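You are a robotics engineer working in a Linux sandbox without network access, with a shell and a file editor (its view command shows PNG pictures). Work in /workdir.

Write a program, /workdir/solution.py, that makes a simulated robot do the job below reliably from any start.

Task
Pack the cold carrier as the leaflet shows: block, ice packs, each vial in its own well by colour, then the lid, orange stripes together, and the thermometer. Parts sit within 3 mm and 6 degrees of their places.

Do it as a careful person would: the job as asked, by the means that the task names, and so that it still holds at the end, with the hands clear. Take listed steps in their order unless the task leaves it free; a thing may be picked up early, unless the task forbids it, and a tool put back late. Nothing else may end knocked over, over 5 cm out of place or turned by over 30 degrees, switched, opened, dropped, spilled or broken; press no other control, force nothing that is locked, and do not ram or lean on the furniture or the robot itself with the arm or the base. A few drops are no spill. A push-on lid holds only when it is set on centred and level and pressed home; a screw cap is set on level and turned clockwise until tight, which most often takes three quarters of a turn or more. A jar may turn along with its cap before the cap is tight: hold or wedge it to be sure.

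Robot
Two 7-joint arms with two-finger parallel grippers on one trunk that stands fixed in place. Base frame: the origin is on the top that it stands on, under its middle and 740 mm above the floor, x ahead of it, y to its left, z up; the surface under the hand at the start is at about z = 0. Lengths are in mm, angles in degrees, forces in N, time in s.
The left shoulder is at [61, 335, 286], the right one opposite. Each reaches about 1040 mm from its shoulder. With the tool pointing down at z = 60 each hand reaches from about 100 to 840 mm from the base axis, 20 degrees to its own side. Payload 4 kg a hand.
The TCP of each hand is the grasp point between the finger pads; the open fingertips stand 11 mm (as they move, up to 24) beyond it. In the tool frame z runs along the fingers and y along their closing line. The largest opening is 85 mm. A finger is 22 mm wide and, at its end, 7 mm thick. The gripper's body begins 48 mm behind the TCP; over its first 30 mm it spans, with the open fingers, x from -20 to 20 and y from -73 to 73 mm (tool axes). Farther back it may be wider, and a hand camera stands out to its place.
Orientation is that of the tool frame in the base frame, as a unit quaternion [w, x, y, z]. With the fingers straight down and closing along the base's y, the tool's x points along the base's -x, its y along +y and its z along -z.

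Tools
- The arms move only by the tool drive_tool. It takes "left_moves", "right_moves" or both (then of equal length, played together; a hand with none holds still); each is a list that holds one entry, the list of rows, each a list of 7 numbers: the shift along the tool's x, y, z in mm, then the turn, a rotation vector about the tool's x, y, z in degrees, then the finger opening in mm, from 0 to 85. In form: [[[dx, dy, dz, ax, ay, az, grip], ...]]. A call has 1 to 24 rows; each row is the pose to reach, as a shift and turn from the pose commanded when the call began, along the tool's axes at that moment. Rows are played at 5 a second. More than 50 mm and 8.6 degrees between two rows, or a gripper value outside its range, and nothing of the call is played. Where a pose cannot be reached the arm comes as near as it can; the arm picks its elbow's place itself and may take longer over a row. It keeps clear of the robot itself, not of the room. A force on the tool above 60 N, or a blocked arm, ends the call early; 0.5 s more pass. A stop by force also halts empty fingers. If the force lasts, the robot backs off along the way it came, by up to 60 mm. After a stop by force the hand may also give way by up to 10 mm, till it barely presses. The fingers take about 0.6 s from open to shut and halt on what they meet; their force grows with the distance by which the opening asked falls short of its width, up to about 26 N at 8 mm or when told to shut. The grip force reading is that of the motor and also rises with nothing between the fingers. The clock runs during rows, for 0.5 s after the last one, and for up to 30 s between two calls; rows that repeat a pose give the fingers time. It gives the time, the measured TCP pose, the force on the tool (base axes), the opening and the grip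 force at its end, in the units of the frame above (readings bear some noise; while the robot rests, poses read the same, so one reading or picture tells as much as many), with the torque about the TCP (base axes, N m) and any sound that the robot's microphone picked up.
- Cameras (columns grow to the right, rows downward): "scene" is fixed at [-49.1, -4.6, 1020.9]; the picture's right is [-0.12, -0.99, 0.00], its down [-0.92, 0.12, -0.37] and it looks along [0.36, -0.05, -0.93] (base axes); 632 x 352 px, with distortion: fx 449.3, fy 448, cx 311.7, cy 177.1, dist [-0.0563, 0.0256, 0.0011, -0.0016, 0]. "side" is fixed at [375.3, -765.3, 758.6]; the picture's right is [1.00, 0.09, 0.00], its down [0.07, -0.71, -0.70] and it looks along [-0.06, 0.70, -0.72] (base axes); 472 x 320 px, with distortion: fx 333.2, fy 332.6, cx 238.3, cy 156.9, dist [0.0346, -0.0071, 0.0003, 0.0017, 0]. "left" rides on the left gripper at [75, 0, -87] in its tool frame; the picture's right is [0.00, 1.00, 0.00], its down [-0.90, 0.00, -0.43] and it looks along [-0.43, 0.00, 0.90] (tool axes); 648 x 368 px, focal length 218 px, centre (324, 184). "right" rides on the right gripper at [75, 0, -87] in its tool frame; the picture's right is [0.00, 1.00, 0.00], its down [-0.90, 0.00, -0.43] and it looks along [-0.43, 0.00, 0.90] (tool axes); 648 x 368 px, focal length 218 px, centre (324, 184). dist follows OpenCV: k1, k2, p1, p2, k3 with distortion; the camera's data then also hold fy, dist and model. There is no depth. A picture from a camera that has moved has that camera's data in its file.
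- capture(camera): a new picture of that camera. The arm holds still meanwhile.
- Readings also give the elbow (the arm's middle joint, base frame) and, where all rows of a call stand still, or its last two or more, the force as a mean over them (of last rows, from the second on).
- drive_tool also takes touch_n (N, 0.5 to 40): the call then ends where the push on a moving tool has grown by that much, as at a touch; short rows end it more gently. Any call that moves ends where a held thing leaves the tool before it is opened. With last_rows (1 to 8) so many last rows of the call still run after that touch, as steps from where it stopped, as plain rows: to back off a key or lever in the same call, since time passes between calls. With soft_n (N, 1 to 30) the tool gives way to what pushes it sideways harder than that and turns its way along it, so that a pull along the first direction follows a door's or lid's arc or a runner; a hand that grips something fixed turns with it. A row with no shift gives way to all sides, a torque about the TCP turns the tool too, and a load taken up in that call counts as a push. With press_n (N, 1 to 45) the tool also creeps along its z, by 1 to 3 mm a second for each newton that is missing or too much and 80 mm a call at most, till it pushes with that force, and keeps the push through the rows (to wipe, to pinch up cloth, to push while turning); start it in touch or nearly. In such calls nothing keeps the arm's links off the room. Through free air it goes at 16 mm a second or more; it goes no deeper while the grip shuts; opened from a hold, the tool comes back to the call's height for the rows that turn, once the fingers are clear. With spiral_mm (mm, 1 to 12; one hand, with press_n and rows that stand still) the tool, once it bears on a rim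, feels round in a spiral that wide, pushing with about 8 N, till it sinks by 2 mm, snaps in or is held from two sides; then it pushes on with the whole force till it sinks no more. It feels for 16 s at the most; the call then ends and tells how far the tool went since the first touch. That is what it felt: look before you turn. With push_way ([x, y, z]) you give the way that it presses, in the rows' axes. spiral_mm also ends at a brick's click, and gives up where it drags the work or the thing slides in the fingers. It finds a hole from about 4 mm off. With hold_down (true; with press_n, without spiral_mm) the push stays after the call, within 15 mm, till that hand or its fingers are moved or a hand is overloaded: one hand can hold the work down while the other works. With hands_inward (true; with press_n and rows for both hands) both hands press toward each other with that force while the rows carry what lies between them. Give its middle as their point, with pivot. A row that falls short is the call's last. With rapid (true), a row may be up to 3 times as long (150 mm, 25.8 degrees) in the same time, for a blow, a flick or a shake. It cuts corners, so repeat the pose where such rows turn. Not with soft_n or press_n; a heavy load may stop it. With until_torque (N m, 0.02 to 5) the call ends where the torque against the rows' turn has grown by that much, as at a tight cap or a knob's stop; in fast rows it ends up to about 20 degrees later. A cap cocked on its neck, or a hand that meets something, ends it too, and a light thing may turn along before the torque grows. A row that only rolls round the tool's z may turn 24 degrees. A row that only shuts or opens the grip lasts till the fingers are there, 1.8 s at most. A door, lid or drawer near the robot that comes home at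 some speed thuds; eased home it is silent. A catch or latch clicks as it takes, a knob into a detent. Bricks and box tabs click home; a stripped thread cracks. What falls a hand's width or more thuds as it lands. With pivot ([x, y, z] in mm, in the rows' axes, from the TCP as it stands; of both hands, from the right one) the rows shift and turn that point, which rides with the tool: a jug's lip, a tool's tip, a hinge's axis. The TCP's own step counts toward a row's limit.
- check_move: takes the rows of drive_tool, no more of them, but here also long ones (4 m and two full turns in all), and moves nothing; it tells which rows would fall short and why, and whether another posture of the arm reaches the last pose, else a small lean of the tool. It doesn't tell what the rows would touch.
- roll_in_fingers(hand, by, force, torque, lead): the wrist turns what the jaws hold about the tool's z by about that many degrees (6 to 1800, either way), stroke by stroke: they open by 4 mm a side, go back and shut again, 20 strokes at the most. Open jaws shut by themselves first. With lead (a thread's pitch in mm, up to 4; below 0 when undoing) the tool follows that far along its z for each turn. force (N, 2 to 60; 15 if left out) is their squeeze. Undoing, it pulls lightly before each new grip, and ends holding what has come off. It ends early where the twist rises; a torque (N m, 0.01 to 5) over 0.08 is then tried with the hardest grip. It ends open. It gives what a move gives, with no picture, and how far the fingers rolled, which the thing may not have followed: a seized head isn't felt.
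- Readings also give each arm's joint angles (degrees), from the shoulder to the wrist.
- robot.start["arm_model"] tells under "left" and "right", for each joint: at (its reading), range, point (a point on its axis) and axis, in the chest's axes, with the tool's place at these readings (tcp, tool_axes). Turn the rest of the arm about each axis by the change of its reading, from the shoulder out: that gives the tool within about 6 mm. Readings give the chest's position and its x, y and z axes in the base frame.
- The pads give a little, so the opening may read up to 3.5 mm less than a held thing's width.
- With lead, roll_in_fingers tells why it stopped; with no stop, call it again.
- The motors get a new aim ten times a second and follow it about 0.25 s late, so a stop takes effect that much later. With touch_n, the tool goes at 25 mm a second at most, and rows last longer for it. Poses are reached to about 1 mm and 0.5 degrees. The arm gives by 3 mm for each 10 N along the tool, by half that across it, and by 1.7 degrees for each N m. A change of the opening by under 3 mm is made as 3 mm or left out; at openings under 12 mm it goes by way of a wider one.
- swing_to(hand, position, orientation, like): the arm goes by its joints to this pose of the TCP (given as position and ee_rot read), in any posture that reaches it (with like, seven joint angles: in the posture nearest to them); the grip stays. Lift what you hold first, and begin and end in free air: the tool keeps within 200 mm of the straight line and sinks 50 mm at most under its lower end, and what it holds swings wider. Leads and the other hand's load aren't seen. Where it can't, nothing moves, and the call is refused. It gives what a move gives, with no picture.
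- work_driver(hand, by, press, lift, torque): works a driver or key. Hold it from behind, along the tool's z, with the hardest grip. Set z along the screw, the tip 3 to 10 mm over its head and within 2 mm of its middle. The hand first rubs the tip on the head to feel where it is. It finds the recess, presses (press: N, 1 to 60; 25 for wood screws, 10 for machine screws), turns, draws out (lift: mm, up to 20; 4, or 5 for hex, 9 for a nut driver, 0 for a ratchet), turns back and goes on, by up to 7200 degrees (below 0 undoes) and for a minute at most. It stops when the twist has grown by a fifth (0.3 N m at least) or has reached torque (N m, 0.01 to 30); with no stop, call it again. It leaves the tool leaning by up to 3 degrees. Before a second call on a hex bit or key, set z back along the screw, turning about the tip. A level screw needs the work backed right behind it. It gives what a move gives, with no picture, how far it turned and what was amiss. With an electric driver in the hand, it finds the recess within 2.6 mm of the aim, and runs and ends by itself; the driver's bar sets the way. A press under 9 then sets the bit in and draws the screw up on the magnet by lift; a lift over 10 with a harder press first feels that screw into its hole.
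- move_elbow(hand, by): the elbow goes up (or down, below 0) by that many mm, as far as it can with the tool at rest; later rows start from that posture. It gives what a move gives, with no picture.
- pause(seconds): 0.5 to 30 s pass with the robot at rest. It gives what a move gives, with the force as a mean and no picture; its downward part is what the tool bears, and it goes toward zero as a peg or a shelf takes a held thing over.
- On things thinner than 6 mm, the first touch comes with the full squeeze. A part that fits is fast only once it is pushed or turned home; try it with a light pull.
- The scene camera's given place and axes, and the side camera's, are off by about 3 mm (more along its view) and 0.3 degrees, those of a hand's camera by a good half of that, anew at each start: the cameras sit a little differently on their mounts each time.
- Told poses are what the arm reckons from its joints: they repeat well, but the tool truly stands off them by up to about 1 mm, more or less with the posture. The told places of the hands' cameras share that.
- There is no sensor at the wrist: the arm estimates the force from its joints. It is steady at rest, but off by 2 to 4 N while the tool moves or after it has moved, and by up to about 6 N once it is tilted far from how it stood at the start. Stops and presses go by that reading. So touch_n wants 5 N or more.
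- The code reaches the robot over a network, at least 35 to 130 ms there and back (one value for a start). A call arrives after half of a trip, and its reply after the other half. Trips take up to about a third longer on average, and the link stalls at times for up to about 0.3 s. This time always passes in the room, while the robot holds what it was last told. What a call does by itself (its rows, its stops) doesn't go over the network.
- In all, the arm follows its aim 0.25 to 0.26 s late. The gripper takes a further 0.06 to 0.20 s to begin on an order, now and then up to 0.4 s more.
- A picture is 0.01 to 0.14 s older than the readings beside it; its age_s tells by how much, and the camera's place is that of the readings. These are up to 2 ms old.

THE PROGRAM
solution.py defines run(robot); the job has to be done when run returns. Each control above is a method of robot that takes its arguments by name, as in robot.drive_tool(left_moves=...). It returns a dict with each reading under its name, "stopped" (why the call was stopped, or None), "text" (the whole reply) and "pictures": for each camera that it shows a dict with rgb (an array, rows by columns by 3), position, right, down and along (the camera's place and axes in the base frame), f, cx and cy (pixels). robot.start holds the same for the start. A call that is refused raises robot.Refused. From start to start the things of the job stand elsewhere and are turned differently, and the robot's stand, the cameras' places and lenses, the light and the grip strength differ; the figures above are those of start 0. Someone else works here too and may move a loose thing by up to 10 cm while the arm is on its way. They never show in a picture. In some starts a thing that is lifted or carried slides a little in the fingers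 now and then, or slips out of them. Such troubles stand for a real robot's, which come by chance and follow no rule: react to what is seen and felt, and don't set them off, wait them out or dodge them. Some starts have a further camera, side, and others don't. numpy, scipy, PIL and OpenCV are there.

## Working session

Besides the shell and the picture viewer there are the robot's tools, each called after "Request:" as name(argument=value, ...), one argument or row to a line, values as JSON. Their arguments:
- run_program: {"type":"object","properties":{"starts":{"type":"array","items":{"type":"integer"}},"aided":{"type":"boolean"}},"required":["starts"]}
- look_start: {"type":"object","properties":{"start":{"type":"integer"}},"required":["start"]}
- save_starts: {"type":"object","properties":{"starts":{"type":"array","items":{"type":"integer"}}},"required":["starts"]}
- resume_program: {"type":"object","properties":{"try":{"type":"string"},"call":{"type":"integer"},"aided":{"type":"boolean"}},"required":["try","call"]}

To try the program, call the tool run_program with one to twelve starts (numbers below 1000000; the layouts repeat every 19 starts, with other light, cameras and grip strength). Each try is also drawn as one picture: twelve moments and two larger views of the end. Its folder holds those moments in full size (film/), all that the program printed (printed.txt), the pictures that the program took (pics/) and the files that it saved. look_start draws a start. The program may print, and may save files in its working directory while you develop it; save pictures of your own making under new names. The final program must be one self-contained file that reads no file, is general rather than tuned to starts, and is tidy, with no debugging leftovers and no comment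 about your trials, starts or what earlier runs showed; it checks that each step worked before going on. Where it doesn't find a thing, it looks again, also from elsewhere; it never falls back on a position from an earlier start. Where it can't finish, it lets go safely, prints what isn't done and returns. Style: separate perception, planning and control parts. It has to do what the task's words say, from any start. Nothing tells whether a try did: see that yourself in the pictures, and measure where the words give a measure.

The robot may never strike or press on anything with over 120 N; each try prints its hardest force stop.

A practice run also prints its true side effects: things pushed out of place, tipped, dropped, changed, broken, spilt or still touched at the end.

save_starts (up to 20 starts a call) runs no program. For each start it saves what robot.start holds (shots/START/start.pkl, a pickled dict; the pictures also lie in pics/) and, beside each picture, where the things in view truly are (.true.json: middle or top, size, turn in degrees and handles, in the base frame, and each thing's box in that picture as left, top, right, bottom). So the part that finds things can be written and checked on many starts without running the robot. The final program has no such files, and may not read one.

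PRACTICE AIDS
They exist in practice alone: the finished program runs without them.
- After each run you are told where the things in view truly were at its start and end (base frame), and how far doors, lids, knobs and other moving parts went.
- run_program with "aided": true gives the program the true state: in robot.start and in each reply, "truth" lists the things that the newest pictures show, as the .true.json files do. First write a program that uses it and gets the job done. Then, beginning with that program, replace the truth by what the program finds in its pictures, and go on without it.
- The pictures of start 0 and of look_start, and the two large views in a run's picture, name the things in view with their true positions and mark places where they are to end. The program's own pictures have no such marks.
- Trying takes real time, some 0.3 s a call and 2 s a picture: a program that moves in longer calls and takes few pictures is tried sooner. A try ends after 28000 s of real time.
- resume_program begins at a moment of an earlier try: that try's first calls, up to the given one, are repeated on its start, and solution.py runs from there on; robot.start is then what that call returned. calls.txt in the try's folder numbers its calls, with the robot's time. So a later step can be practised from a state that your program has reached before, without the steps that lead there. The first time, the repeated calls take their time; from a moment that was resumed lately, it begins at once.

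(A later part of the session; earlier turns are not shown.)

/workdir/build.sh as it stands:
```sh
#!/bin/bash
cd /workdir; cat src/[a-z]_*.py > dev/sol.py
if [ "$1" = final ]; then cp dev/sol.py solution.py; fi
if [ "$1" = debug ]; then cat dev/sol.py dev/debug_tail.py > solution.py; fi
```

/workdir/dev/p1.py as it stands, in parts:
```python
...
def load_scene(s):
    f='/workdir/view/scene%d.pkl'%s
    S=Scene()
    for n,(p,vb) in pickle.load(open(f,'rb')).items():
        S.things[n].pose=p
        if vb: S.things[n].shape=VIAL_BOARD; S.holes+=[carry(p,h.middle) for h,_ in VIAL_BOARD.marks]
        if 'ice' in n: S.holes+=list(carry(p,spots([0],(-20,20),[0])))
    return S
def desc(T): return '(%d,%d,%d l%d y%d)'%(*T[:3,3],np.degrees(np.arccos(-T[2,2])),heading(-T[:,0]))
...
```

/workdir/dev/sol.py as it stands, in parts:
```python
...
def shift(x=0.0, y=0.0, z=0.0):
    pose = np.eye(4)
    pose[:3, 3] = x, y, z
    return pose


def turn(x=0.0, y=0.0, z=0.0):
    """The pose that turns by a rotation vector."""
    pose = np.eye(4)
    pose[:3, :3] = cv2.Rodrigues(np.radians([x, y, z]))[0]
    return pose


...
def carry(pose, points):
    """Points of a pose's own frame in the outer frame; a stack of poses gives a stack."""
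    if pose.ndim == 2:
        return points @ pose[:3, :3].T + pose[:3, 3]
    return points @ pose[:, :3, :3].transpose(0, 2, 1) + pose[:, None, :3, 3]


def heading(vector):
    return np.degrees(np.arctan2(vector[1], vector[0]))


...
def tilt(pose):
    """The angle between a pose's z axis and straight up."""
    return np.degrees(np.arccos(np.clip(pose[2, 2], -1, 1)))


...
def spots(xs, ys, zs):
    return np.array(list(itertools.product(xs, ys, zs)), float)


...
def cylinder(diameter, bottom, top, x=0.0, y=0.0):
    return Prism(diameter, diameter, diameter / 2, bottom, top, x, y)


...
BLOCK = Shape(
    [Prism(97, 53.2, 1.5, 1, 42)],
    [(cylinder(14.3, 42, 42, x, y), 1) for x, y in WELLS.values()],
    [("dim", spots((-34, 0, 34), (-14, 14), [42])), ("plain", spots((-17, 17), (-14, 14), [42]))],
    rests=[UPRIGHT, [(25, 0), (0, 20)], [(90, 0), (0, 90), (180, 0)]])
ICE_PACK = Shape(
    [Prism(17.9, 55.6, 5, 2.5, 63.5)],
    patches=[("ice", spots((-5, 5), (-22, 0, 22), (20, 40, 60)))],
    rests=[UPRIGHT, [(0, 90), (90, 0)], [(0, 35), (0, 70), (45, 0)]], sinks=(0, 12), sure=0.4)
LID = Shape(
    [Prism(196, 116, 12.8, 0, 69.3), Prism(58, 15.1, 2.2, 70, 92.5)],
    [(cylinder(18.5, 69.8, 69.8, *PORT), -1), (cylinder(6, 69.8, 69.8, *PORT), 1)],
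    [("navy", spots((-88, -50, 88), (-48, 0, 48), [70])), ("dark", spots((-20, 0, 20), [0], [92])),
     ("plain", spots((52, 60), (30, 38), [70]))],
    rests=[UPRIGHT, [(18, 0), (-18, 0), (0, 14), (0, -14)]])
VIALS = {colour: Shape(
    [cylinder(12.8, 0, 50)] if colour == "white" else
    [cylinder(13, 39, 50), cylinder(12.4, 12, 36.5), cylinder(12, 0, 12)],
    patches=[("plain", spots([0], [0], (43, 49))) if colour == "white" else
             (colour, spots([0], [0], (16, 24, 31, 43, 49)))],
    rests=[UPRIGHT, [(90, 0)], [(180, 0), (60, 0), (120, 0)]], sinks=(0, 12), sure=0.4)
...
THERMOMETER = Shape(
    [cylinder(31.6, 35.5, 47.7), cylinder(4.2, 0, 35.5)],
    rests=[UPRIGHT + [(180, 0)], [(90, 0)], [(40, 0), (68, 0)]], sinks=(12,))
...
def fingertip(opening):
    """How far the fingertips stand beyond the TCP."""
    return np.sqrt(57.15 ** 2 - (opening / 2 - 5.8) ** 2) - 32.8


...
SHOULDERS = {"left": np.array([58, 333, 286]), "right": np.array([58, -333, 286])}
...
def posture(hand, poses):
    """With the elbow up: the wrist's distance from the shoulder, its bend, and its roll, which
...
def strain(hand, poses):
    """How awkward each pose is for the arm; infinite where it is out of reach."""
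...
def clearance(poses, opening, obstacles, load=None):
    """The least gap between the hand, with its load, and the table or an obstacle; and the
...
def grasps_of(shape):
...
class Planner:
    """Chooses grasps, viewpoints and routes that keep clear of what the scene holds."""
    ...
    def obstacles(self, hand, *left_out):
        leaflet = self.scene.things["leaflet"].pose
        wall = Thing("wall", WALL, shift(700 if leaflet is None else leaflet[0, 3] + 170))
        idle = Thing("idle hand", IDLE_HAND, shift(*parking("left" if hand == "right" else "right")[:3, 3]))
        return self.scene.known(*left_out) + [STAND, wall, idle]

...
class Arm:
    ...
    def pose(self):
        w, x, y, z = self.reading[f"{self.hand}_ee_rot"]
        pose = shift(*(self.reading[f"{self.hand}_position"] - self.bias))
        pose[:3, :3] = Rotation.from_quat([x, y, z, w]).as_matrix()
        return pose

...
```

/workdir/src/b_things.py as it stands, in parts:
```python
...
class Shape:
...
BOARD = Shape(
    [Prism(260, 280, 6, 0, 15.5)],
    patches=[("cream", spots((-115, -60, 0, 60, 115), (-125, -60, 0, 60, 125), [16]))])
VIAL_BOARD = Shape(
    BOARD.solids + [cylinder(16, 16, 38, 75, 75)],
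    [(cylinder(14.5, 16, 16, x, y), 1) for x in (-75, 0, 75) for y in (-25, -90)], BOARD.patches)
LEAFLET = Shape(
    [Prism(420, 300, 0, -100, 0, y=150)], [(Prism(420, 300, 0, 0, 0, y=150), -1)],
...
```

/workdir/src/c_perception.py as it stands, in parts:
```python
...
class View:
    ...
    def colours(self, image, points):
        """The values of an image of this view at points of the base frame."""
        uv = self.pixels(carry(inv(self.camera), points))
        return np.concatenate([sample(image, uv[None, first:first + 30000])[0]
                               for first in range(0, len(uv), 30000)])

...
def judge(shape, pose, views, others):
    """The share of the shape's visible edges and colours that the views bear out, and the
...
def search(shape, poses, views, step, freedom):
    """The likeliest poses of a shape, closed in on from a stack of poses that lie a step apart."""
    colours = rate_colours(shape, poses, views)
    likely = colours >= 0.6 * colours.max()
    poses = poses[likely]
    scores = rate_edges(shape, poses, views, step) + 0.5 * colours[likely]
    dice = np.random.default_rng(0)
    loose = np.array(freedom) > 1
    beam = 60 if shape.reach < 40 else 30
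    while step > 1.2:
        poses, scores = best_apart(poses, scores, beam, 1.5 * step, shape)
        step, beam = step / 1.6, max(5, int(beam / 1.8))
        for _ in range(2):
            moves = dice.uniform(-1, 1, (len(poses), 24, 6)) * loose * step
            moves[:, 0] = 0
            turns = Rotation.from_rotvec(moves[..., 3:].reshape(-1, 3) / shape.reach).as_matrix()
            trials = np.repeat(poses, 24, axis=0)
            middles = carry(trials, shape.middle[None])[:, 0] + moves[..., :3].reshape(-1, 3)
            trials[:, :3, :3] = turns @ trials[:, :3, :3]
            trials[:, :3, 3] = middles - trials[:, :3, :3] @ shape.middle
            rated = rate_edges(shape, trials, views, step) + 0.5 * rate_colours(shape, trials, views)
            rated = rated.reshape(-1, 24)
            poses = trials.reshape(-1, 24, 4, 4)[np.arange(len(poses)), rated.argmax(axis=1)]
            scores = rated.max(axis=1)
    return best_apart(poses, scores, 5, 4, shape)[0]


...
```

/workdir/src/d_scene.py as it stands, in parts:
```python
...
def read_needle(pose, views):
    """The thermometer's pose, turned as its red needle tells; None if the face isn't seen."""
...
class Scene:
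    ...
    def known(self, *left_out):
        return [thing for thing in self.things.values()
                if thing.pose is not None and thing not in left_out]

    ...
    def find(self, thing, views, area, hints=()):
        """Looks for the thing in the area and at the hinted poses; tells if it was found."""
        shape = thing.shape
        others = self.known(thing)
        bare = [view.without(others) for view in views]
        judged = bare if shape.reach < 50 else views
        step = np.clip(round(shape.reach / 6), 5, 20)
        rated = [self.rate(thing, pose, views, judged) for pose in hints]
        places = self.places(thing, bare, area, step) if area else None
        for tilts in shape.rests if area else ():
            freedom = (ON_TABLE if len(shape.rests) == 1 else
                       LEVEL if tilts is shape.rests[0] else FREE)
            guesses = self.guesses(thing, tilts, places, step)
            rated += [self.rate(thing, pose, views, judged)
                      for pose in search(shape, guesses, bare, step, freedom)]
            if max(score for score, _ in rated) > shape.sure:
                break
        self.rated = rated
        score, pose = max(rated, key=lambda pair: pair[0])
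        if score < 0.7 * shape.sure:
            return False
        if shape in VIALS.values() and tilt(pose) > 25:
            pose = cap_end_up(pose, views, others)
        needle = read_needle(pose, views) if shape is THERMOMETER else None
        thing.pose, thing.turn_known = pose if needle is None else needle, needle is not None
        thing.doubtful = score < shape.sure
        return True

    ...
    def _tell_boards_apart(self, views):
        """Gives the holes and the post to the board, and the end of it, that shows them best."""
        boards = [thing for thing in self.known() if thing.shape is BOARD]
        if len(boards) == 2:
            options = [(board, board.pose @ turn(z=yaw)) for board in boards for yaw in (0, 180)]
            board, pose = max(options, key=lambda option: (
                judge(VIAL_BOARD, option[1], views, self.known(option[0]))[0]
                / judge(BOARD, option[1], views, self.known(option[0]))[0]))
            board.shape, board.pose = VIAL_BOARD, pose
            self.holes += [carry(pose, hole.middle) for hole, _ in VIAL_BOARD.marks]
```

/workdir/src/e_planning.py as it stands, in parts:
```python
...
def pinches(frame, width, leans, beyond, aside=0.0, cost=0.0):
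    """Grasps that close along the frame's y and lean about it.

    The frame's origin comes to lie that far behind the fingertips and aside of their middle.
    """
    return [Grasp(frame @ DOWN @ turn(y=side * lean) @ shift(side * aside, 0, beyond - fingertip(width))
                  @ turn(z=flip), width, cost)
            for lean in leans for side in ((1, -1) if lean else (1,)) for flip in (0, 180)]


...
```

```bash
cd /workdir; export OMP_NUM_THREADS=1 OPENBLAS_NUM_THREADS=1; (timeout 570 python3 dev/p1.py 59 61 63 65 67 69 71 73 75 77 > view/o1.txt 2>&1 &  timeout 570 python3 dev/p1.py 60 62 64 66 68 70 72 74 76 > view/o2.txt 2>&1; wait); cat view/o1.txt view/o2.txt
```

```text
59 2 **white vial NONE
      thermometer l c323 (396,-268,25 l45 y56)>(421,-58,41 l45 y-135) o54/46 (31, 146) 3s
      **thermometer l c164 (395,-84,43 l54 y-135)>(491,233,136 l34 y-151) o54/46 (22, 271) 0s
61 4 **red vial l c34 (233,-302,63 l0 y100)>(326,-61,99 l0 y131) o35/27 (12, 170) 0s
63 6 
65 8 
67 10 lid l c67 (499,451,116 l9 y-178)>(370,194,141 l9 y-6) o38/30 (34, 226) 0s
      thermometer r c238 (577,-84,46 l7 y-85)>(387,-72,59 l0 y-45) o34/26 (14, 164) 2s
      **thermometer l c178 (375,-84,44 l55 y-135)>(446,219,136 l35 y173) o54/46 (23, 196) 0s
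69 12 lid l c64 (529,439,115 l10 y176)>(426,189,140 l9 y-3) o38/30 (37, 225) 0s
      thermometer r c60 (519,-171,44 l44 y-58)>(371,158,137 l0 y-123) o54/46 (20, 197) 0s
71 14 first ice pack l c55 (214,457,82 l20 y-179)>(207,82,93 l20 y-170) o40/32 (15, 174) 0s
      second ice pack l c69 (214,357,82 l19 y179)>(185,216,93 l20 y-170) o40/32 (10, 174) 0s
73 16 thermometer r c374 (564,-445,24 l44 y-98)>(401,-261,41 l44 y135) o54/46 (30, 146) 2s
      **thermometer r c206 (372,-238,43 l56 y114)>(455,-22,136 l34 y-94) o47/46 None 1s
75 18 thermometer l c303 (590,-156,23 l54 y-164)>(419,-60,44 l35 y-134) o54/46 (23, 149) 2s
      **thermometer l c164 (395,-84,43 l55 y-135)>(284,142,135 l35 y139) o54/46 (26, 195) 0s
77 1 
60 3 thermometer r c357 (539,-521,24 l54 y-93)>(419,-260,44 l35 y180) o54/46 (28, 149) 2s
      thermometer l c218 (385,-256,43 l56 y-159)>(378,-10,135 l34 y-98) o54/46 (24, 195) 0s
62 5 
64 7 
66 9 first ice pack l c48 (209,158,79 l9 y179)>(142,-97,90 l9 y135) o40/32 (13, 171) 0s
      white vial l c83 (144,-344,59 l19 y-157)>(207,-10,97 l19 y-164) o35/27 (14, 168) 0s
      thermometer r c346 (486,-320,23 l55 y-79)>(340,-259,43 l35 y90) o54/46 (36, 148) 2s
      thermometer r c185 (343,-225,43 l56 y110)>(210,4,134 l34 y120) o54/46 (37, 194) 1s
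68 11 thermometer l c243 (579,593,39 l2 y89)>(380,482,43 l0 y180) o34/26 (20, 148) 2s
      **thermometer r c184 (380,465,29 l55 y-90)>(345,-103,136 l35 y-142) o54/46 None 1s
70 13 yellow vial r c51 (182,-434,58 l20 y141)>(371,-47,97 l19 y-96) o35/27 (27, 168) 0s
72 15 
74 17 
76 0 
```

```bash
cd /workdir; python3 - <<'E'
p='src/b_things.py'; s=open(p).read()
s=s.replace('''    patches=[("cream", spots((-115, -60, 0, 60, 115), (-125, -60, 0, 60, 125), [16]))])
VIAL_BOARD = Shape(
    BOARD.solids + [cylinder(16, 16, 38, 75, 75)],
    [(cylinder(14.5, 16, 16, x, y), 1) for x in (-75, 0, 75) for y in (-25, -90)], BOARD.patches)
''','''    patches=[("cream", np.vstack([spots((-120, 120), (-130, -65, 0, 65, 130), [16]),
                                  spots((-60, 0, 60), (-130, 130), [16])]))])
VIAL_HOLES = Shape(
    BOARD.solids, [(cylinder(14.5, 16, 16, x, y), 1) for x in (-75, 0, 75) for y in (-25, -90)],
    marks_only=True)
VIAL_BOARD = Shape(BOARD.solids + [cylinder(16, 16, 38, 75, 75)], VIAL_HOLES.marks, BOARD.patches)
''')
open(p,'w').write(s)
p='src/d_scene.py'; s=open(p).read()
s=s.replace('''            board, pose = max(options, key=lambda option: (
                judge(VIAL_BOARD, option[1], views, self.known(option[0]))[0]
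                / judge(BOARD, option[1], views, self.known(option[0]))[0]))
''','''            board, pose = max(options, key=lambda option: judge(
                VIAL_HOLES, option[1], views, self.known(option[0]))[0])
''')
open(p,'w').write(s)
p='src/c_perception.py'; s=open(p).read()
s=s.replace("likely = colours >= 0.6 * colours.max()","likely = colours >= (0.6 if shape.reach < 150 else 0.4) * colours.max()")
open(p,'w').write(s)
E
./build.sh; cat > dev/p2.py <<'E'
from p1 import *
S=load_scene(59); PL=Planner(S); th=S.things['white vial']; print(th.pose.round(2))
G=grasps_of(th.shape); P=th.pose@np.array([g.pose for g in G])
for h in SHOULDERS:
    c=strain(h,P)
    for i in np.argsort(c)[:6]:
        print(h,desc(P[i]),G[i].cost,c[i].round(),np.round(posture(h,P[i])),clearance([P[i]],13,[]),clearance([P[i]],13,PL.obstacles(h,th))[0])
print('lean')
for i,g in enumerate(G):
    if g.cost==10 and -P[i][2,2]>.5 and abs(P[i][2,1])<.14: print(desc(P[i]),[np.round(posture(h,P[i])) for h in SHOULDERS],np.round(clearance([P[i]],13,[]),1),[round(clearance([P[i]],13,PL.obstacles(h,th))[0],1) for h in SHOULDERS])
E
python3 dev/p2.py
```

```text
[[ 1.6000e-01  1.0000e-02 -9.9000e-01  2.4625e+02]
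 [-9.8000e-01 -8.0000e-02 -1.6000e-01 -9.4340e+01]
 [-8.0000e-02  1.0000e+00 -0.0000e+00  6.5800e+00]
 [ 0.0000e+00  0.0000e+00  0.0000e+00  1.0000e+00]]
left (221,-99,25 l4 y-170) 20 17.0 [489.  42. 260.] (np.float64(0.22708027209764553), np.float64(0.22708027209764553)) 0.22708027209764553
left (221,-99,25 l4 y9) 20 18.0 [489.  42.  80.] (np.float64(0.22708027209764553), np.float64(0.22708027209764553)) 0.22708027209764553
left (222,-104,24 l19 y-170) 20 32.0 [570.  66. 263.] (np.float64(-2.947105543886237), np.float64(-2.947105543886237)) -2.947105543886237
left (222,-104,24 l19 y9) 20 33.0 [570.  66.  83.] (np.float64(-2.9471055438862335), np.float64(-2.9471055438862335)) -2.9471055438862335
left (184,-102,19 l36 y16) 10 45.0 [423.  41. 167.] (np.float64(-9.470786776252123), np.float64(-9.470786776252123)) -9.470786776252123
left (184,-105,19 l35 y6) 10 46.0 [489.  53. 136.] (np.float64(-8.27343034563436), np.float64(-8.27343034563436)) -8.27343034563436
right (221,-94,25 l10 y-170) 20 22.0 [334.  26. 113.] (np.float64(-1.0849780484814844), np.float64(-1.0849780484814844)) -1.0849780484814844
right (221,-94,25 l10 y9) 20 24.0 [334.  26. 293.] (np.float64(-1.0849780484814844), np.float64(-1.0849780484814844)) -1.0849780484814844
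right (220,-90,24 l25 y-170) 20 29.0 [400.  45. 105.] (np.float64(-4.035238056171123), np.float64(-4.035238056171123)) -4.035238056171123
right (220,-90,24 l25 y9) 20 31.0 [400.  45. 285.] (np.float64(-4.035238056171123), np.float64(-4.035238056171123)) -4.035238056171123
right (183,-99,18 l42 y26) 10 44.0 [322.  42. 220.] (np.float64(-11.7348680135465), np.float64(-11.7348680135465)) -24.72186290362254
right (219,-85,21 l40 y-170) 20 44.0 [464.  63. 102.] (np.float64(-6.282432601301838), np.float64(-6.282432601301838)) -6.282432601301838
lean
(181,-105,12 l55 y2) [array([518.,  69., 151.]), array([234.,  49., 132.])] [-34.5 -34.5] [np.float64(-34.5), np.float64(-34.5)]
(181,-105,12 l55 y-177) [array([518.,  69., 331.]), array([234.,  49., 312.])] [-11.8 -11.8] [np.float64(-11.8), np.float64(-11.8)]
(182,-105,15 l45 y4) [array([502.,  60., 145.]), array([203.,  47., 129.])] [-10.3 -10.3] [np.float64(-10.3), np.float64(-10.3)]
(182,-105,15 l45 y-175) [array([502.,  60., 325.]), array([203.,  47., 309.])] [-10.3 -10.3] [np.float64(-10.3), np.float64(-10.3)]
(184,-105,19 l35 y6) [array([489.,  53., 136.]), array([185.,  44., 132.])] [-8.3 -8.3] [np.float64(-8.3), np.float64(-8.3)]
(184,-105,19 l35 y-173) [array([489.,  53., 316.]), array([185.,  44., 312.])] [-8.3 -8.3] [np.float64(-8.3), np.float64(-8.3)]
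(252,-94,20 l45 y13) [array([584.,  77.,  37.]), array([489.,  69., 354.])] [-5.4 -5.4] [np.float64(-9.1), np.float64(-9.1)]
(252,-94,20 l45 y-166) [array([584.,  77., 217.]), array([489.,  69., 174.])] [-5.4 -5.4] [np.float64(-18.7), np.float64(-18.7)]
```

```bash
cd /workdir; python3 - <<'E'
p='src/e_planning.py'; s=open(p).read()
s=s.replace("shift(side * aside, 0, beyond","shift(-side * aside, 0, beyond")
open(p,'w').write(s)
p='src/d_scene.py'; s=open(p).read()
s=s.replace('''        needle = read_needle(pose, views) if shape is THERMOMETER else None
''','''        if shape.round and 3 < tilt(pose) < 177:
            pose = pose @ turn(z=heading(pose[2]))
        needle = read_needle(pose, views) if shape is THERMOMETER and tilt(pose) < 60 else None
''')
open(p,'w').write(s)
E
./build.sh; cat > dev/p3.py <<'E'
from p1 import *
for sh,n in((VIALS['red'],'vial'),(THERMOMETER,'th'),(ICE_PACK,'ice'),(BLOCK,'block'),(LID,'lid')):
    seen=set(); print(n,len(grasps_of(sh)))
    for g in grasps_of(sh):
        if abs(g.pose[1,1])<.999 and abs(g.pose[0,1])<.999 and abs(g.pose[2,1])<.999: continue
        c=carry(g.pose,np.array([[11,0,fingertip(g.width)],[-11,0,fingertip(g.width)]])); lean=round(np.degrees(np.arccos(np.clip(-g.pose[2,2],-1,1))))
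        k=(lean,g.cost,g.width,round(c[:,2].min(),1))
        if k in seen: continue
        seen.add(k); c=c[np.argsort(c[:,2])]; print('  ',k,c.round(1).tolist())
E
python3 dev/p3.py | cut -c1-110 | sed 's/np.float64//g'
```

```text
vial 504
   (0, 0.0, 13, (36.0)) [[-11.0, 0.0, 36.0], [11.0, 0.0, 36.0]]
   (10, 0.0, 13, (34.2)) [[9.6, 0.0, 34.2], [-12.0, 0.0, 38.0]]
   (20, 0.0, 13, (32.7)) [[7.9, 0.0, 32.7], [-12.7, 0.0, 40.2]]
   (30, 0.0, 13, (31.4)) [[6.0, 0.0, 31.4], [-13.0, 0.0, 42.4]]
   (40, 5, 13, (33.9)) [[5.9, 0.0, 33.9], [-11.0, 0.0, 48.0]]
   (50, 5, 13, (33.0)) [[4.0, 0.0, 33.0], [-10.1, 0.0, 49.9]]
   (35, 10, 13, (31.0)) [[12.9, 0.0, 31.0], [-5.2, 0.0, 43.6]]
   (45, 10, 13, (28.9)) [[10.3, 0.0, 28.9], [-5.2, 0.0, 44.5]]
   (55, 10, 13, (27.4)) [[7.5, 0.0, 27.4], [-5.2, 0.0, 45.4]]
   (135, 10, 13, (3.1)) [[-10.6, 0.0, 3.1], [4.9, 0.0, 18.6]]
   (90, 20, 13, (14.0)) [[-5.0, 0.0, 14.0], [-5.0, 0.0, 36.0]]
th 456
   (0, 0.0, 32, (38.0)) [[-11.0, 0.0, 38.0], [11.0, 0.0, 38.0]]
   (10, 0.0, 32, (36.2)) [[10.0, 0.0, 36.2], [-11.7, 0.0, 40.0]]
   (20, 0.0, 32, (38.4)) [[6.0, 0.0, 38.4], [-14.7, 0.0, 46.0]]
   (35, 0.0, 32, (37.1)) [[4.3, 0.0, 37.1], [-13.7, 0.0, 49.7]]
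   (45, 0.0, 32, (36.4)) [[3.0, 0.0, 36.4], [-12.5, 0.0, 52.0]]
   (55, 0.0, 32, (36.0)) [[1.7, 0.0, 36.0], [-10.9, 0.0, 54.0]]
   (125, 0.0, 32, (34.9)) [[-6.9, 0.0, 34.9], [5.7, 0.0, 52.9]]
   (135, 0.0, 32, (36.2)) [[-7.6, 0.0, 36.2], [8.0, 0.0, 51.7]]
   (145, 0.0, 32, (37.5)) [[-8.0, 0.0, 37.5], [10.0, 0.0, 50.1]]
   (90, 30, 12.5, (41.7)) [[5.0, -11.0, 41.7], [5.0, 11.0, 41.7]]
ice 96
   (0, 0.0, 18, (52.5)) [[-0.0, -11.0, 52.5], [0.0, 11.0, 52.5]]
   (10, 0.0, 18, (50.7)) [[0.0, 9.9, 50.7], [-0.0, -11.8, 54.5]]
   (20, 0.0, 18, (49.1)) [[0.0, 8.5, 49.1], [-0.0, -12.2, 56.6]]
   (20, 5, 18, (52.4)) [[0.0, 9.7, 52.4], [-0.0, -11.0, 59.9]]
   (30, 5, 18, (50.8)) [[0.0, 8.5, 50.8], [-0.0, -10.5, 61.8]]
   (45, 20, 18, (49.1)) [[0.0, 24.7, 49.1], [-0.0, 9.1, 64.7]]
   (0, 25, 56, (44.0)) [[-11.0, 0.0, 44.0], [11.0, 0.0, 44.0]]
   (15, 25, 56, (41.5)) [[8.0, 0.0, 41.5], [-13.2, 0.0, 47.2]]
   (30, 25, 56, (39.8)) [[4.5, 0.0, 39.8], [-14.5, 0.0, 50.8]]
   (35, 25, 56, (42.4)) [[10.6, 0.0, 42.4], [-7.4, 0.0, 55.1]]
   (45, 25, 56, (40.8)) [[8.1, 0.0, 40.8], [-7.4, 0.0, 56.4]]
   (55, 25, 56, (39.6)) [[5.4, 0.0, 39.6], [-7.3, 0.0, 57.6]]
   (180, 0.0, 18, (13.5)) [[-0.0, 11.0, 13.5], [0.0, -11.0, 13.5]]
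   (170, 0.0, 18, (11.5)) [[-0.0, 11.8, 11.5], [0.0, -9.9, 15.3]]
   (160, 0.0, 18, (9.4)) [[-0.0, 12.2, 9.4], [0.0, -8.5, 16.9]]
   (160, 5, 18, (6.1)) [[-0.0, 11.0, 6.1], [0.0, -9.7, 13.6]]
   (150, 5, 18, (4.2)) [[-0.0, 10.5, 4.2], [0.0, -8.5, 15.2]]
   (135, 20, 18, (1.3)) [[-0.0, -9.1, 1.3], [0.0, -24.7, 16.9]]
   (180, 25, 56, (22.0)) [[-11.0, -0.0, 22.0], [11.0, -0.0, 22.0]]
   (165, 25, 56, (18.8)) [[-13.2, -0.0, 18.8], [8.0, -0.0, 24.5]]
   (150, 25, 56, (15.2)) [[-14.5, -0.0, 15.2], [4.5, -0.0, 26.2]]
   (145, 25, 56, (10.9)) [[-7.4, -0.0, 10.9], [10.6, -0.0, 23.6]]
   (135, 25, 56, (9.6)) [[-7.4, -0.0, 9.6], [8.1, -0.0, 25.2]]
   (125, 25, 56, (8.4)) [[-7.3, -0.0, 8.4], [5.4, -0.0, 26.4]]
block 44
   (0, 0.0, 54, (32.0)) [[-11.0, 0.0, 32.0], [11.0, 0.0, 32.0]]
   (10, 0.0, 54, (30.2)) [[9.8, 0.0, 30.2], [-11.9, 0.0, 34.0]]
   (20, 0.0, 54, (28.6)) [[8.3, 0.0, 28.6], [-12.4, 0.0, 36.1]]
   (45, 60, 54, (16.6)) [[38.1, 0.0, 16.6], [22.6, 0.0, 32.1]]
   (135, 60, 54, (27.9)) [[22.6, 0.0, 27.9], [38.1, 0.0, 43.4]]
   (45, 60, 54, (-1.4)) [[38.1, 0.0, -1.4], [22.6, 0.0, 14.1]]
   (135, 60, 54, (9.9)) [[22.6, 0.0, 9.9], [38.1, 0.0, 25.4]]
   (180, 60, 54, (10.0)) [[11.0, 0.0, 10.0], [-11.0, 0.0, 10.0]]
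lid 14
   (0, 0.0, 16, (76.0)) [[-11.0, 0.0, 76.0], [11.0, 0.0, 76.0]]
   (10, 0.0, 16, (74.2)) [[9.3, 0.0, 74.2], [-12.4, 0.0, 78.0]]
   (20, 0.0, 16, (72.8)) [[7.3, 0.0, 72.8], [-13.4, 0.0, 80.3]]
   (30, 0.0, 16, (71.7)) [[5.0, 0.0, 71.7], [-14.0, 0.0, 82.7]]
```

```bash
cd /workdir && ls -la . src dev && cat build.sh && wc -l src/*.py
```

```text
.:
total 52
drwxr-xr-x  9 agent agent 4096 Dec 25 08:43 .
drwxr-xr-x 22 root  root  4096 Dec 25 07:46 ..
-rwxr-xr-x  1 agent agent  190 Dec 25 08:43 build.sh
drwxr-xr-x  2 agent agent 4096 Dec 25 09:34 dev
drwxr-xr-x  2 agent agent 4096 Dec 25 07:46 pics
drwxr-xr-x 26 agent agent 4096 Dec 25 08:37 runs
drwxr-xr-x 61 agent agent 4096 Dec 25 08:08 shots
-rw-r--r--  1 agent agent 4677 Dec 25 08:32 solution.py
drwxr-xr-x  2 agent agent 4096 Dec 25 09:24 src
drwxr-xr-x  3 agent agent 4096 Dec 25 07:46 start0
drwxr-xr-x  2 agent agent 4096 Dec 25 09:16 view

dev:
total 204
drwxr-xr-x 2 agent agent  4096 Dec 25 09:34 .
drwxr-xr-x 9 agent agent  4096 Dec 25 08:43 ..
-rw-r--r-- 1 agent agent  3485 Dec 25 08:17 ba.py
-rw-r--r-- 1 agent agent  1241 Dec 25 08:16 ba1.py
-rw-r--r-- 1 agent agent   521 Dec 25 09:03 c1.py
-rw-r--r-- 1 agent agent   518 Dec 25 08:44 cache.py
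-rw-r--r-- 1 agent agent   735 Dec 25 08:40 data.py
-rw-r--r-- 1 agent agent  3816 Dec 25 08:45 dims.py
-rw-r--r-- 1 agent agent  3009 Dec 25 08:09 fcal.py
-rw-r--r-- 1 agent agent   989 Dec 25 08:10 fcal2.py
-rw-r--r-- 1 agent agent  1224 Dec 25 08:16 fcal3.py
-rw-r--r-- 1 agent agent  1239 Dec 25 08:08 fing.py
-rw-r--r-- 1 agent agent  2159 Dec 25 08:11 lib0.py
-rw-r--r-- 1 agent agent  3005 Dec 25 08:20 lib1.py
-rw-r--r-- 1 agent agent  2906 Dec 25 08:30 lib2.py
-rw-r--r-- 1 agent agent   746 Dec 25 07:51 mont.py
-rw-r--r-- 1 agent agent  1919 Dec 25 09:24 p1.py
-rw-r--r-- 1 agent agent   651 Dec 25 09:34 p2.py
-rw-r--r-- 1 agent agent   601 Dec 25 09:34 p3.py
-rw-r--r-- 1 agent agent  1573 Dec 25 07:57 pk.py
-rw-r--r-- 1 agent agent  1209 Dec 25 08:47 s1.py
-rw-r--r-- 1 agent agent  1297 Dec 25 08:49 s2.py
-rw-r--r-- 1 agent agent  1672 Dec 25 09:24 s3.py
-rw-r--r-- 1 agent agent 86593 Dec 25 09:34 sol.py
-rw-r--r-- 1 agent agent  1044 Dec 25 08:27 tab.py
-rw-r--r-- 1 agent agent   909 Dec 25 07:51 tr.py
-rw-r--r-- 1 agent agent  2047 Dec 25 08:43 tv.py
-rw-r--r-- 1 agent agent   511 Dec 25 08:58 w1.py
-rw-r--r-- 1 agent agent  1146 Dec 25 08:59 w2.py
-rw-r--r-- 1 agent agent   305 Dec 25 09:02 w3.py

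src:
total 108
drwxr-xr-x 2 agent agent  4096 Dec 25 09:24 .
drwxr-xr-x 9 agent agent  4096 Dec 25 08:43 ..
-rw-r--r-- 1 agent agent  6081 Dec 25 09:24 a_geometry.py
-rw-r--r-- 1 agent agent  5838 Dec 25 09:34 b_things.py
-rw-r--r-- 1 agent agent 23535 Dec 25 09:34 c_perception.py
-rw-r--r-- 1 agent agent 15172 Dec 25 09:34 d_scene.py
-rw-r--r-- 1 agent agent 17058 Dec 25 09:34 e_planning.py
-rw-r--r-- 1 agent agent  4626 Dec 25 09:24 f_control.py
-rw-r--r-- 1 agent agent 14283 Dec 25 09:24 g_job.py
#!/bin/bash
cd /workdir; cat src/[a-z]_*.py > dev/sol.py
if [ "$1" = final ]; then cp dev/sol.py solution.py; fi
if [ "$1" = debug ]; then cat dev/sol.py dev/debug_tail.py > solution.py; fi
  152 src/a_geometry.py
  114 src/b_things.py
  452 src/c_perception.py
  305 src/d_scene.py
  339 src/e_planning.py
  114 src/f_control.py
  309 src/g_job.py
 1785 total
```

```bash
cd /workdir && cat src/a_geometry.py src/b_things.py
```

```text
"""Packs the cold carrier as its leaflet shows.

Lengths are in mm, angles in degrees, poses are 4 x 4 matrices in the base frame. The file has
five parts: geometry, the things of the job, perception, planning and control.
"""
import collections
import copy
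import functools
import heapq
import itertools
from dataclasses import dataclass, field

import cv2
import numpy as np
from numpy.linalg import inv, norm
from scipy.optimize import least_squares
from scipy.spatial.transform import Rotation

# ======================================================================================
# Geometry
# ======================================================================================


def shift(x=0.0, y=0.0, z=0.0):
    pose = np.eye(4)
    pose[:3, 3] = x, y, z
    return pose


def turn(x=0.0, y=0.0, z=0.0):
    """The pose that turns by a rotation vector."""
    pose = np.eye(4)
    pose[:3, :3] = cv2.Rodrigues(np.radians([x, y, z]))[0]
    return pose


def rotation_vector(pose):
    return np.degrees(Rotation.from_matrix(pose[:3, :3]).as_rotvec())


def carry(pose, points):
    """Points of a pose's own frame in the outer frame; a stack of poses gives a stack."""
    if pose.ndim == 2:
        return points @ pose[:3, :3].T + pose[:3, 3]
    return points @ pose[:, :3, :3].transpose(0, 2, 1) + pose[:, None, :3, 3]


def heading(vector):
    return np.degrees(np.arctan2(vector[1], vector[0]))


def wrap(angle):
    return (angle + 180) % 360 - 180


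def tilt(pose):
    """The angle between a pose's z axis and straight up."""
    return np.degrees(np.arccos(np.clip(pose[2, 2], -1, 1)))


def apart(first, second):
    """The distance and the angle between two poses."""
    between = inv(first) @ second
    return norm(between[:3, 3]), norm(rotation_vector(between))


def unit(vectors):
    return vectors / np.maximum(norm(vectors, axis=-1, keepdims=True), 1e-9)


def spots(xs, ys, zs):
    return np.array(list(itertools.product(xs, ys, zs)), float)


class Prism:
    """An upright prism whose section is a rounded rectangle or a circle."""

    def __init__(self, length, width, radius, bottom, top, x=0.0, y=0.0):
        self.radius, self.bottom, self.top = radius, bottom, top
        self.middle = np.array([x, y, (bottom + top) / 2])
        self.half = np.array([length, width, top - bottom]) / 2
        self.core = self.half[:2] - radius

    def ring(self, spacing):
        """Points round the section, their outward normals and the length that each stands for."""
        points, normals, lengths = [], [], []
        for quarter, corner in enumerate(self.core * [[1, 1], [-1, 1], [-1, -1], [1, -1]]):
            out = np.array([np.cos(quarter * np.pi / 2), np.sin(quarter * np.pi / 2)])
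            back = np.array([out[1], -out[0]])
            straight, arc = 2 * self.core[1 - quarter % 2], self.radius * np.pi / 2
            count = int(np.ceil(straight / spacing))
            for k in range(count):
                points.append(corner + self.radius * out + back * straight * (k + 0.5) / count)
                normals.append(out)
                lengths.append(straight / count)
            count = round(arc / spacing) if self.core.any() else max(2, round(arc / spacing))
            for k in range(count):
                angle = (quarter + (k + 0.5) / count) * np.pi / 2
                normals.append([np.cos(angle), np.sin(angle)])
                points.append(corner + self.radius * np.array(normals[-1]))
                lengths.append(arc / count)
        return np.array(points) + self.middle[:2], np.array(normals), np.array(lengths)

    def flank(self, eyes, side):
        """Where the section's outline turns away from each eye, on its left or right side."""
        eyes = eyes[:, :2] - self.middle[:2]
        point = np.zeros_like(eyes)
        for _ in range(3):
            normal = unit(point - eyes)[:, ::-1] * [-side, side]
            point = np.sign(normal) * self.core + self.radius * normal
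        return point + self.middle[:2], (np.abs(eyes) > self.half[:2] + 5).any(axis=1)

    def distance(self, points):
        """The distance of points from the prism, below zero inside it."""
        offset = np.abs(points - self.middle)
        flat = offset[..., :2] - self.core
        sideways = (np.hypot(*np.moveaxis(np.maximum(flat, 0), -1, 0))
                    + np.minimum(flat.max(axis=-1), 0) - self.radius)
        upward = offset[..., 2] - self.half[2]
        return (np.hypot(np.maximum(sideways, 0), np.maximum(upward, 0))
                + np.minimum(np.maximum(sideways, upward), 0))

    def hides(self, points, eye, margin):
        """Whether the prism, grown by the margin, stands between each point and the eye."""
        start, ray = points - self.middle, eye - points + 1e-9
        half = self.half + margin
        if self.core.any():
            half[:2] -= 0.3 * self.radius * (margin < 0)
        ends = np.array([(-half - start) / ray, (half - start) / ray])
        enter = np.maximum(ends.min(axis=0).max(axis=-1), 0)
        leave = np.minimum(ends.max(axis=0).min(axis=-1), 1)
        if self.core.any():
            return enter < leave
        start, ray = start[..., :2], ray[..., :2]
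        nearest = np.clip(-(start * ray).sum(-1) / (ray * ray).sum(-1), enter, leave)
        return (enter < leave) & (norm(start + nearest[..., None] * ray, axis=-1) < half[0])

    def surface(self, spacing):
        """Points all over the prism's sides and ends."""
        ring = self.ring(spacing)[0] - self.middle[:2]
        levels = np.linspace(-1, 1, 1 + int(np.ceil(2 * self.half[2] / spacing)))
        scales = np.linspace(1, 0, 1 + int(np.ceil(self.half[:2].min() / spacing)))[1:]
        rings = [(1, level) for level in levels] + list(itertools.product(scales, (-1, 1)))
        return self.middle + np.vstack([
            np.column_stack([ring * scale, np.full(len(ring), level * self.half[2])])
            for scale, level in rings])


def cylinder(diameter, bottom, top, x=0.0, y=0.0):
    return Prism(diameter, diameter, diameter / 2, bottom, top, x, y)


# ======================================================================================
# The things of the job. Each has its frame in the middle of its foot, with z up.
# ======================================================================================

UPRIGHT = [(0, 0)]


@dataclass(eq=False)
class Shape:
    solids: list                                 # prisms that make up its body
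    marks: list = field(default_factory=list)    # (flat prism, 1 if darker inside, -1 if lighter)
    patches: list = field(default_factory=list)  # (colour, points that show it)
    rests: list = (UPRIGHT,)                     # groups of tilts (about x, y), likeliest first
    sinks: tuple = (0,)                          # how deep it may stand in a board
    sure: float = 0.45                           # the share of edges that leaves no doubt
    marks_only: bool = False                     # the solids' edges are not to be seen
    outlines: dict = field(default_factory=dict)

    def __post_init__(self):
        self.skin = np.vstack([solid.surface(min(12.0, solid.half.max())) for solid in self.solids])
        self.middle = (self.skin.min(axis=0) + self.skin.max(axis=0)) / 2
        self.height = self.skin[:, 2].max()
        self.girth = np.ptp(self.skin[:, :2], axis=0).min()
        self.reach = norm(self.skin - self.middle, axis=1).max()
        self.round = not any(solid.core.any() for solid in self.solids)
        self.probes = self.middle + self.reach * spots(*([[0], [0], (-1, 1)] if self.round
                                                         else [(-1, 1), [0], (0, 1)]))


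@dataclass(eq=False)
class Thing:
    name: str
    shape: Shape
    pose: np.ndarray = None
    last_place: np.ndarray = None                # where it was when it was lost
    turn_known: bool = False                     # of the thermometer: its needle has been seen
    doubtful: bool = False                       # the pictures bear its pose out only weakly
    refuted: list = field(default_factory=list)  # places where it seemed to be but wasn't

    @property
    def middle(self):
        return carry(self.pose, self.shape.middle)


WELLS = {"green": (-34, 14), "red": (0, 14), "white": (34, 14),
         "yellow": (-34, -14), "black": (0, -14), "blue": (34, -14)}
SLOTS = (-68, 68)
PORT = (56, 34)
BOARD_TOP = 16
NEEDLE_ANGLE = 30

BASE = Shape(
    [Prism(195.1, 115.1, 11.3, 0.7, 41.7), Prism(170.2, 89.2, 2.3, 41.7, 52)],
    [(Prism(99.4, 55.2, 0, 51.5, 51.5), 1), (Prism(160, 6, 0, 42.4, 42.4, y=-53), 0)]
    + [(Prism(19.3, 57, 0, 51.5, 51.5, x=x), 1) for x in SLOTS],
    [("orange", spots((-70, -35, 0, 35, 70), [-53], [42.5])),
     ("dark", spots((-70, 0, 70), (-36, 36), [52]))])
BLOCK = Shape(
    [Prism(97, 53.2, 1.5, 1, 42)],
    [(cylinder(14.3, 42, 42, x, y), 1) for x, y in WELLS.values()],
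    [("dim", spots((-34, 0, 34), (-14, 14), [42])), ("plain", spots((-17, 17), (-14, 14), [42]))],
    rests=[UPRIGHT, [(25, 0), (0, 20)], [(90, 0), (0, 90), (180, 0)]])
ICE_PACK = Shape(
    [Prism(17.9, 55.6, 5, 2.5, 63.5)],
    patches=[("ice", spots((-5, 5), (-22, 0, 22), (20, 40, 60)))],
    rests=[UPRIGHT, [(0, 90), (90, 0)], [(0, 35), (0, 70), (45, 0)]], sinks=(0, 12), sure=0.4)
LID = Shape(
    [Prism(196, 116, 12.8, 0, 69.3), Prism(58, 15.1, 2.2, 70, 92.5)],
    [(cylinder(18.5, 69.8, 69.8, *PORT), -1), (cylinder(6, 69.8, 69.8, *PORT), 1)],
    [("navy", spots((-88, -50, 88), (-48, 0, 48), [70])), ("dark", spots((-20, 0, 20), [0], [92])),
     ("plain", spots((52, 60), (30, 38), [70]))],
    rests=[UPRIGHT, [(18, 0), (-18, 0), (0, 14), (0, -14)]])
VIALS = {colour: Shape(
    [cylinder(12.8, 0, 50)] if colour == "white" else
    [cylinder(13, 39, 50), cylinder(12.4, 12, 36.5), cylinder(12, 0, 12)],
    patches=[("plain", spots([0], [0], (43, 49))) if colour == "white" else
             (colour, spots([0], [0], (16, 24, 31, 43, 49)))],
    rests=[UPRIGHT, [(90, 0)], [(180, 0), (60, 0), (120, 0)]], sinks=(0, 12), sure=0.4)
    for colour in WELLS}
THERMOMETER = Shape(
    [cylinder(31.6, 35.5, 47.7), cylinder(4.2, 0, 35.5)],
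    rests=[UPRIGHT + [(180, 0)], [(90, 0)], [(40, 0), (68, 0)]], sinks=(12,))
BOARD = Shape(
    [Prism(260, 280, 6, 0, 15.5)],
    patches=[("cream", np.vstack([spots((-120, 120), (-130, -65, 0, 65, 130), [16]),
                                  spots((-60, 0, 60), (-130, 130), [16])]))])
VIAL_HOLES = Shape(
    BOARD.solids, [(cylinder(14.5, 16, 16, x, y), 1) for x in (-75, 0, 75) for y in (-25, -90)],
    marks_only=True)
VIAL_BOARD = Shape(BOARD.solids + [cylinder(16, 16, 38, 75, 75)], VIAL_HOLES.marks, BOARD.patches)
LEAFLET = Shape(
    [Prism(420, 300, 0, -100, 0, y=150)], [(Prism(420, 300, 0, 0, 0, y=150), -1)],
    [("cream", spots((-205, -70, 70, 205), (5, 50), [0]))], marks_only=True)
LEAFLET_STANCE = shift(z=5) @ turn(z=-90) @ turn(x=60)

# The leaflet: each part in its order, with its seat in the frame of the carrier's base, the part
# that has the hole for it, and how deep it goes into that hole.
Step = collections.namedtuple("Step", "seat support depth")
STEPS = {"block": Step(shift(z=24), "base", 28),
         "first ice pack": Step(shift(SLOTS[0], 0, 16), "base", 36),
         "second ice pack": Step(shift(SLOTS[1], 0, 16), "base", 36),
         **{f"{colour} vial": Step(shift(*well, 40), "block", 26) for colour, well in WELLS.items()},
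         "lid": Step(shift(z=42), "base", 10),
         "thermometer": Step(shift(*PORT, 78), "lid", 35)}


def symmetries(shape):
    """The turns that leave a shape looking the same."""
    if shape.round:
        return [turn(z=angle) for angle in range(0, 360, 15)]
    turns = {LID: [], BLOCK: [(0, 0, 180)], ICE_PACK: [(0, 0, 180), (180, 0, 0), (0, 180, 0)]}[shape]
    return [shift(*shape.middle) @ turn(*axes) @ shift(*-shape.middle) for axes in [(0, 0, 0)] + turns]
```

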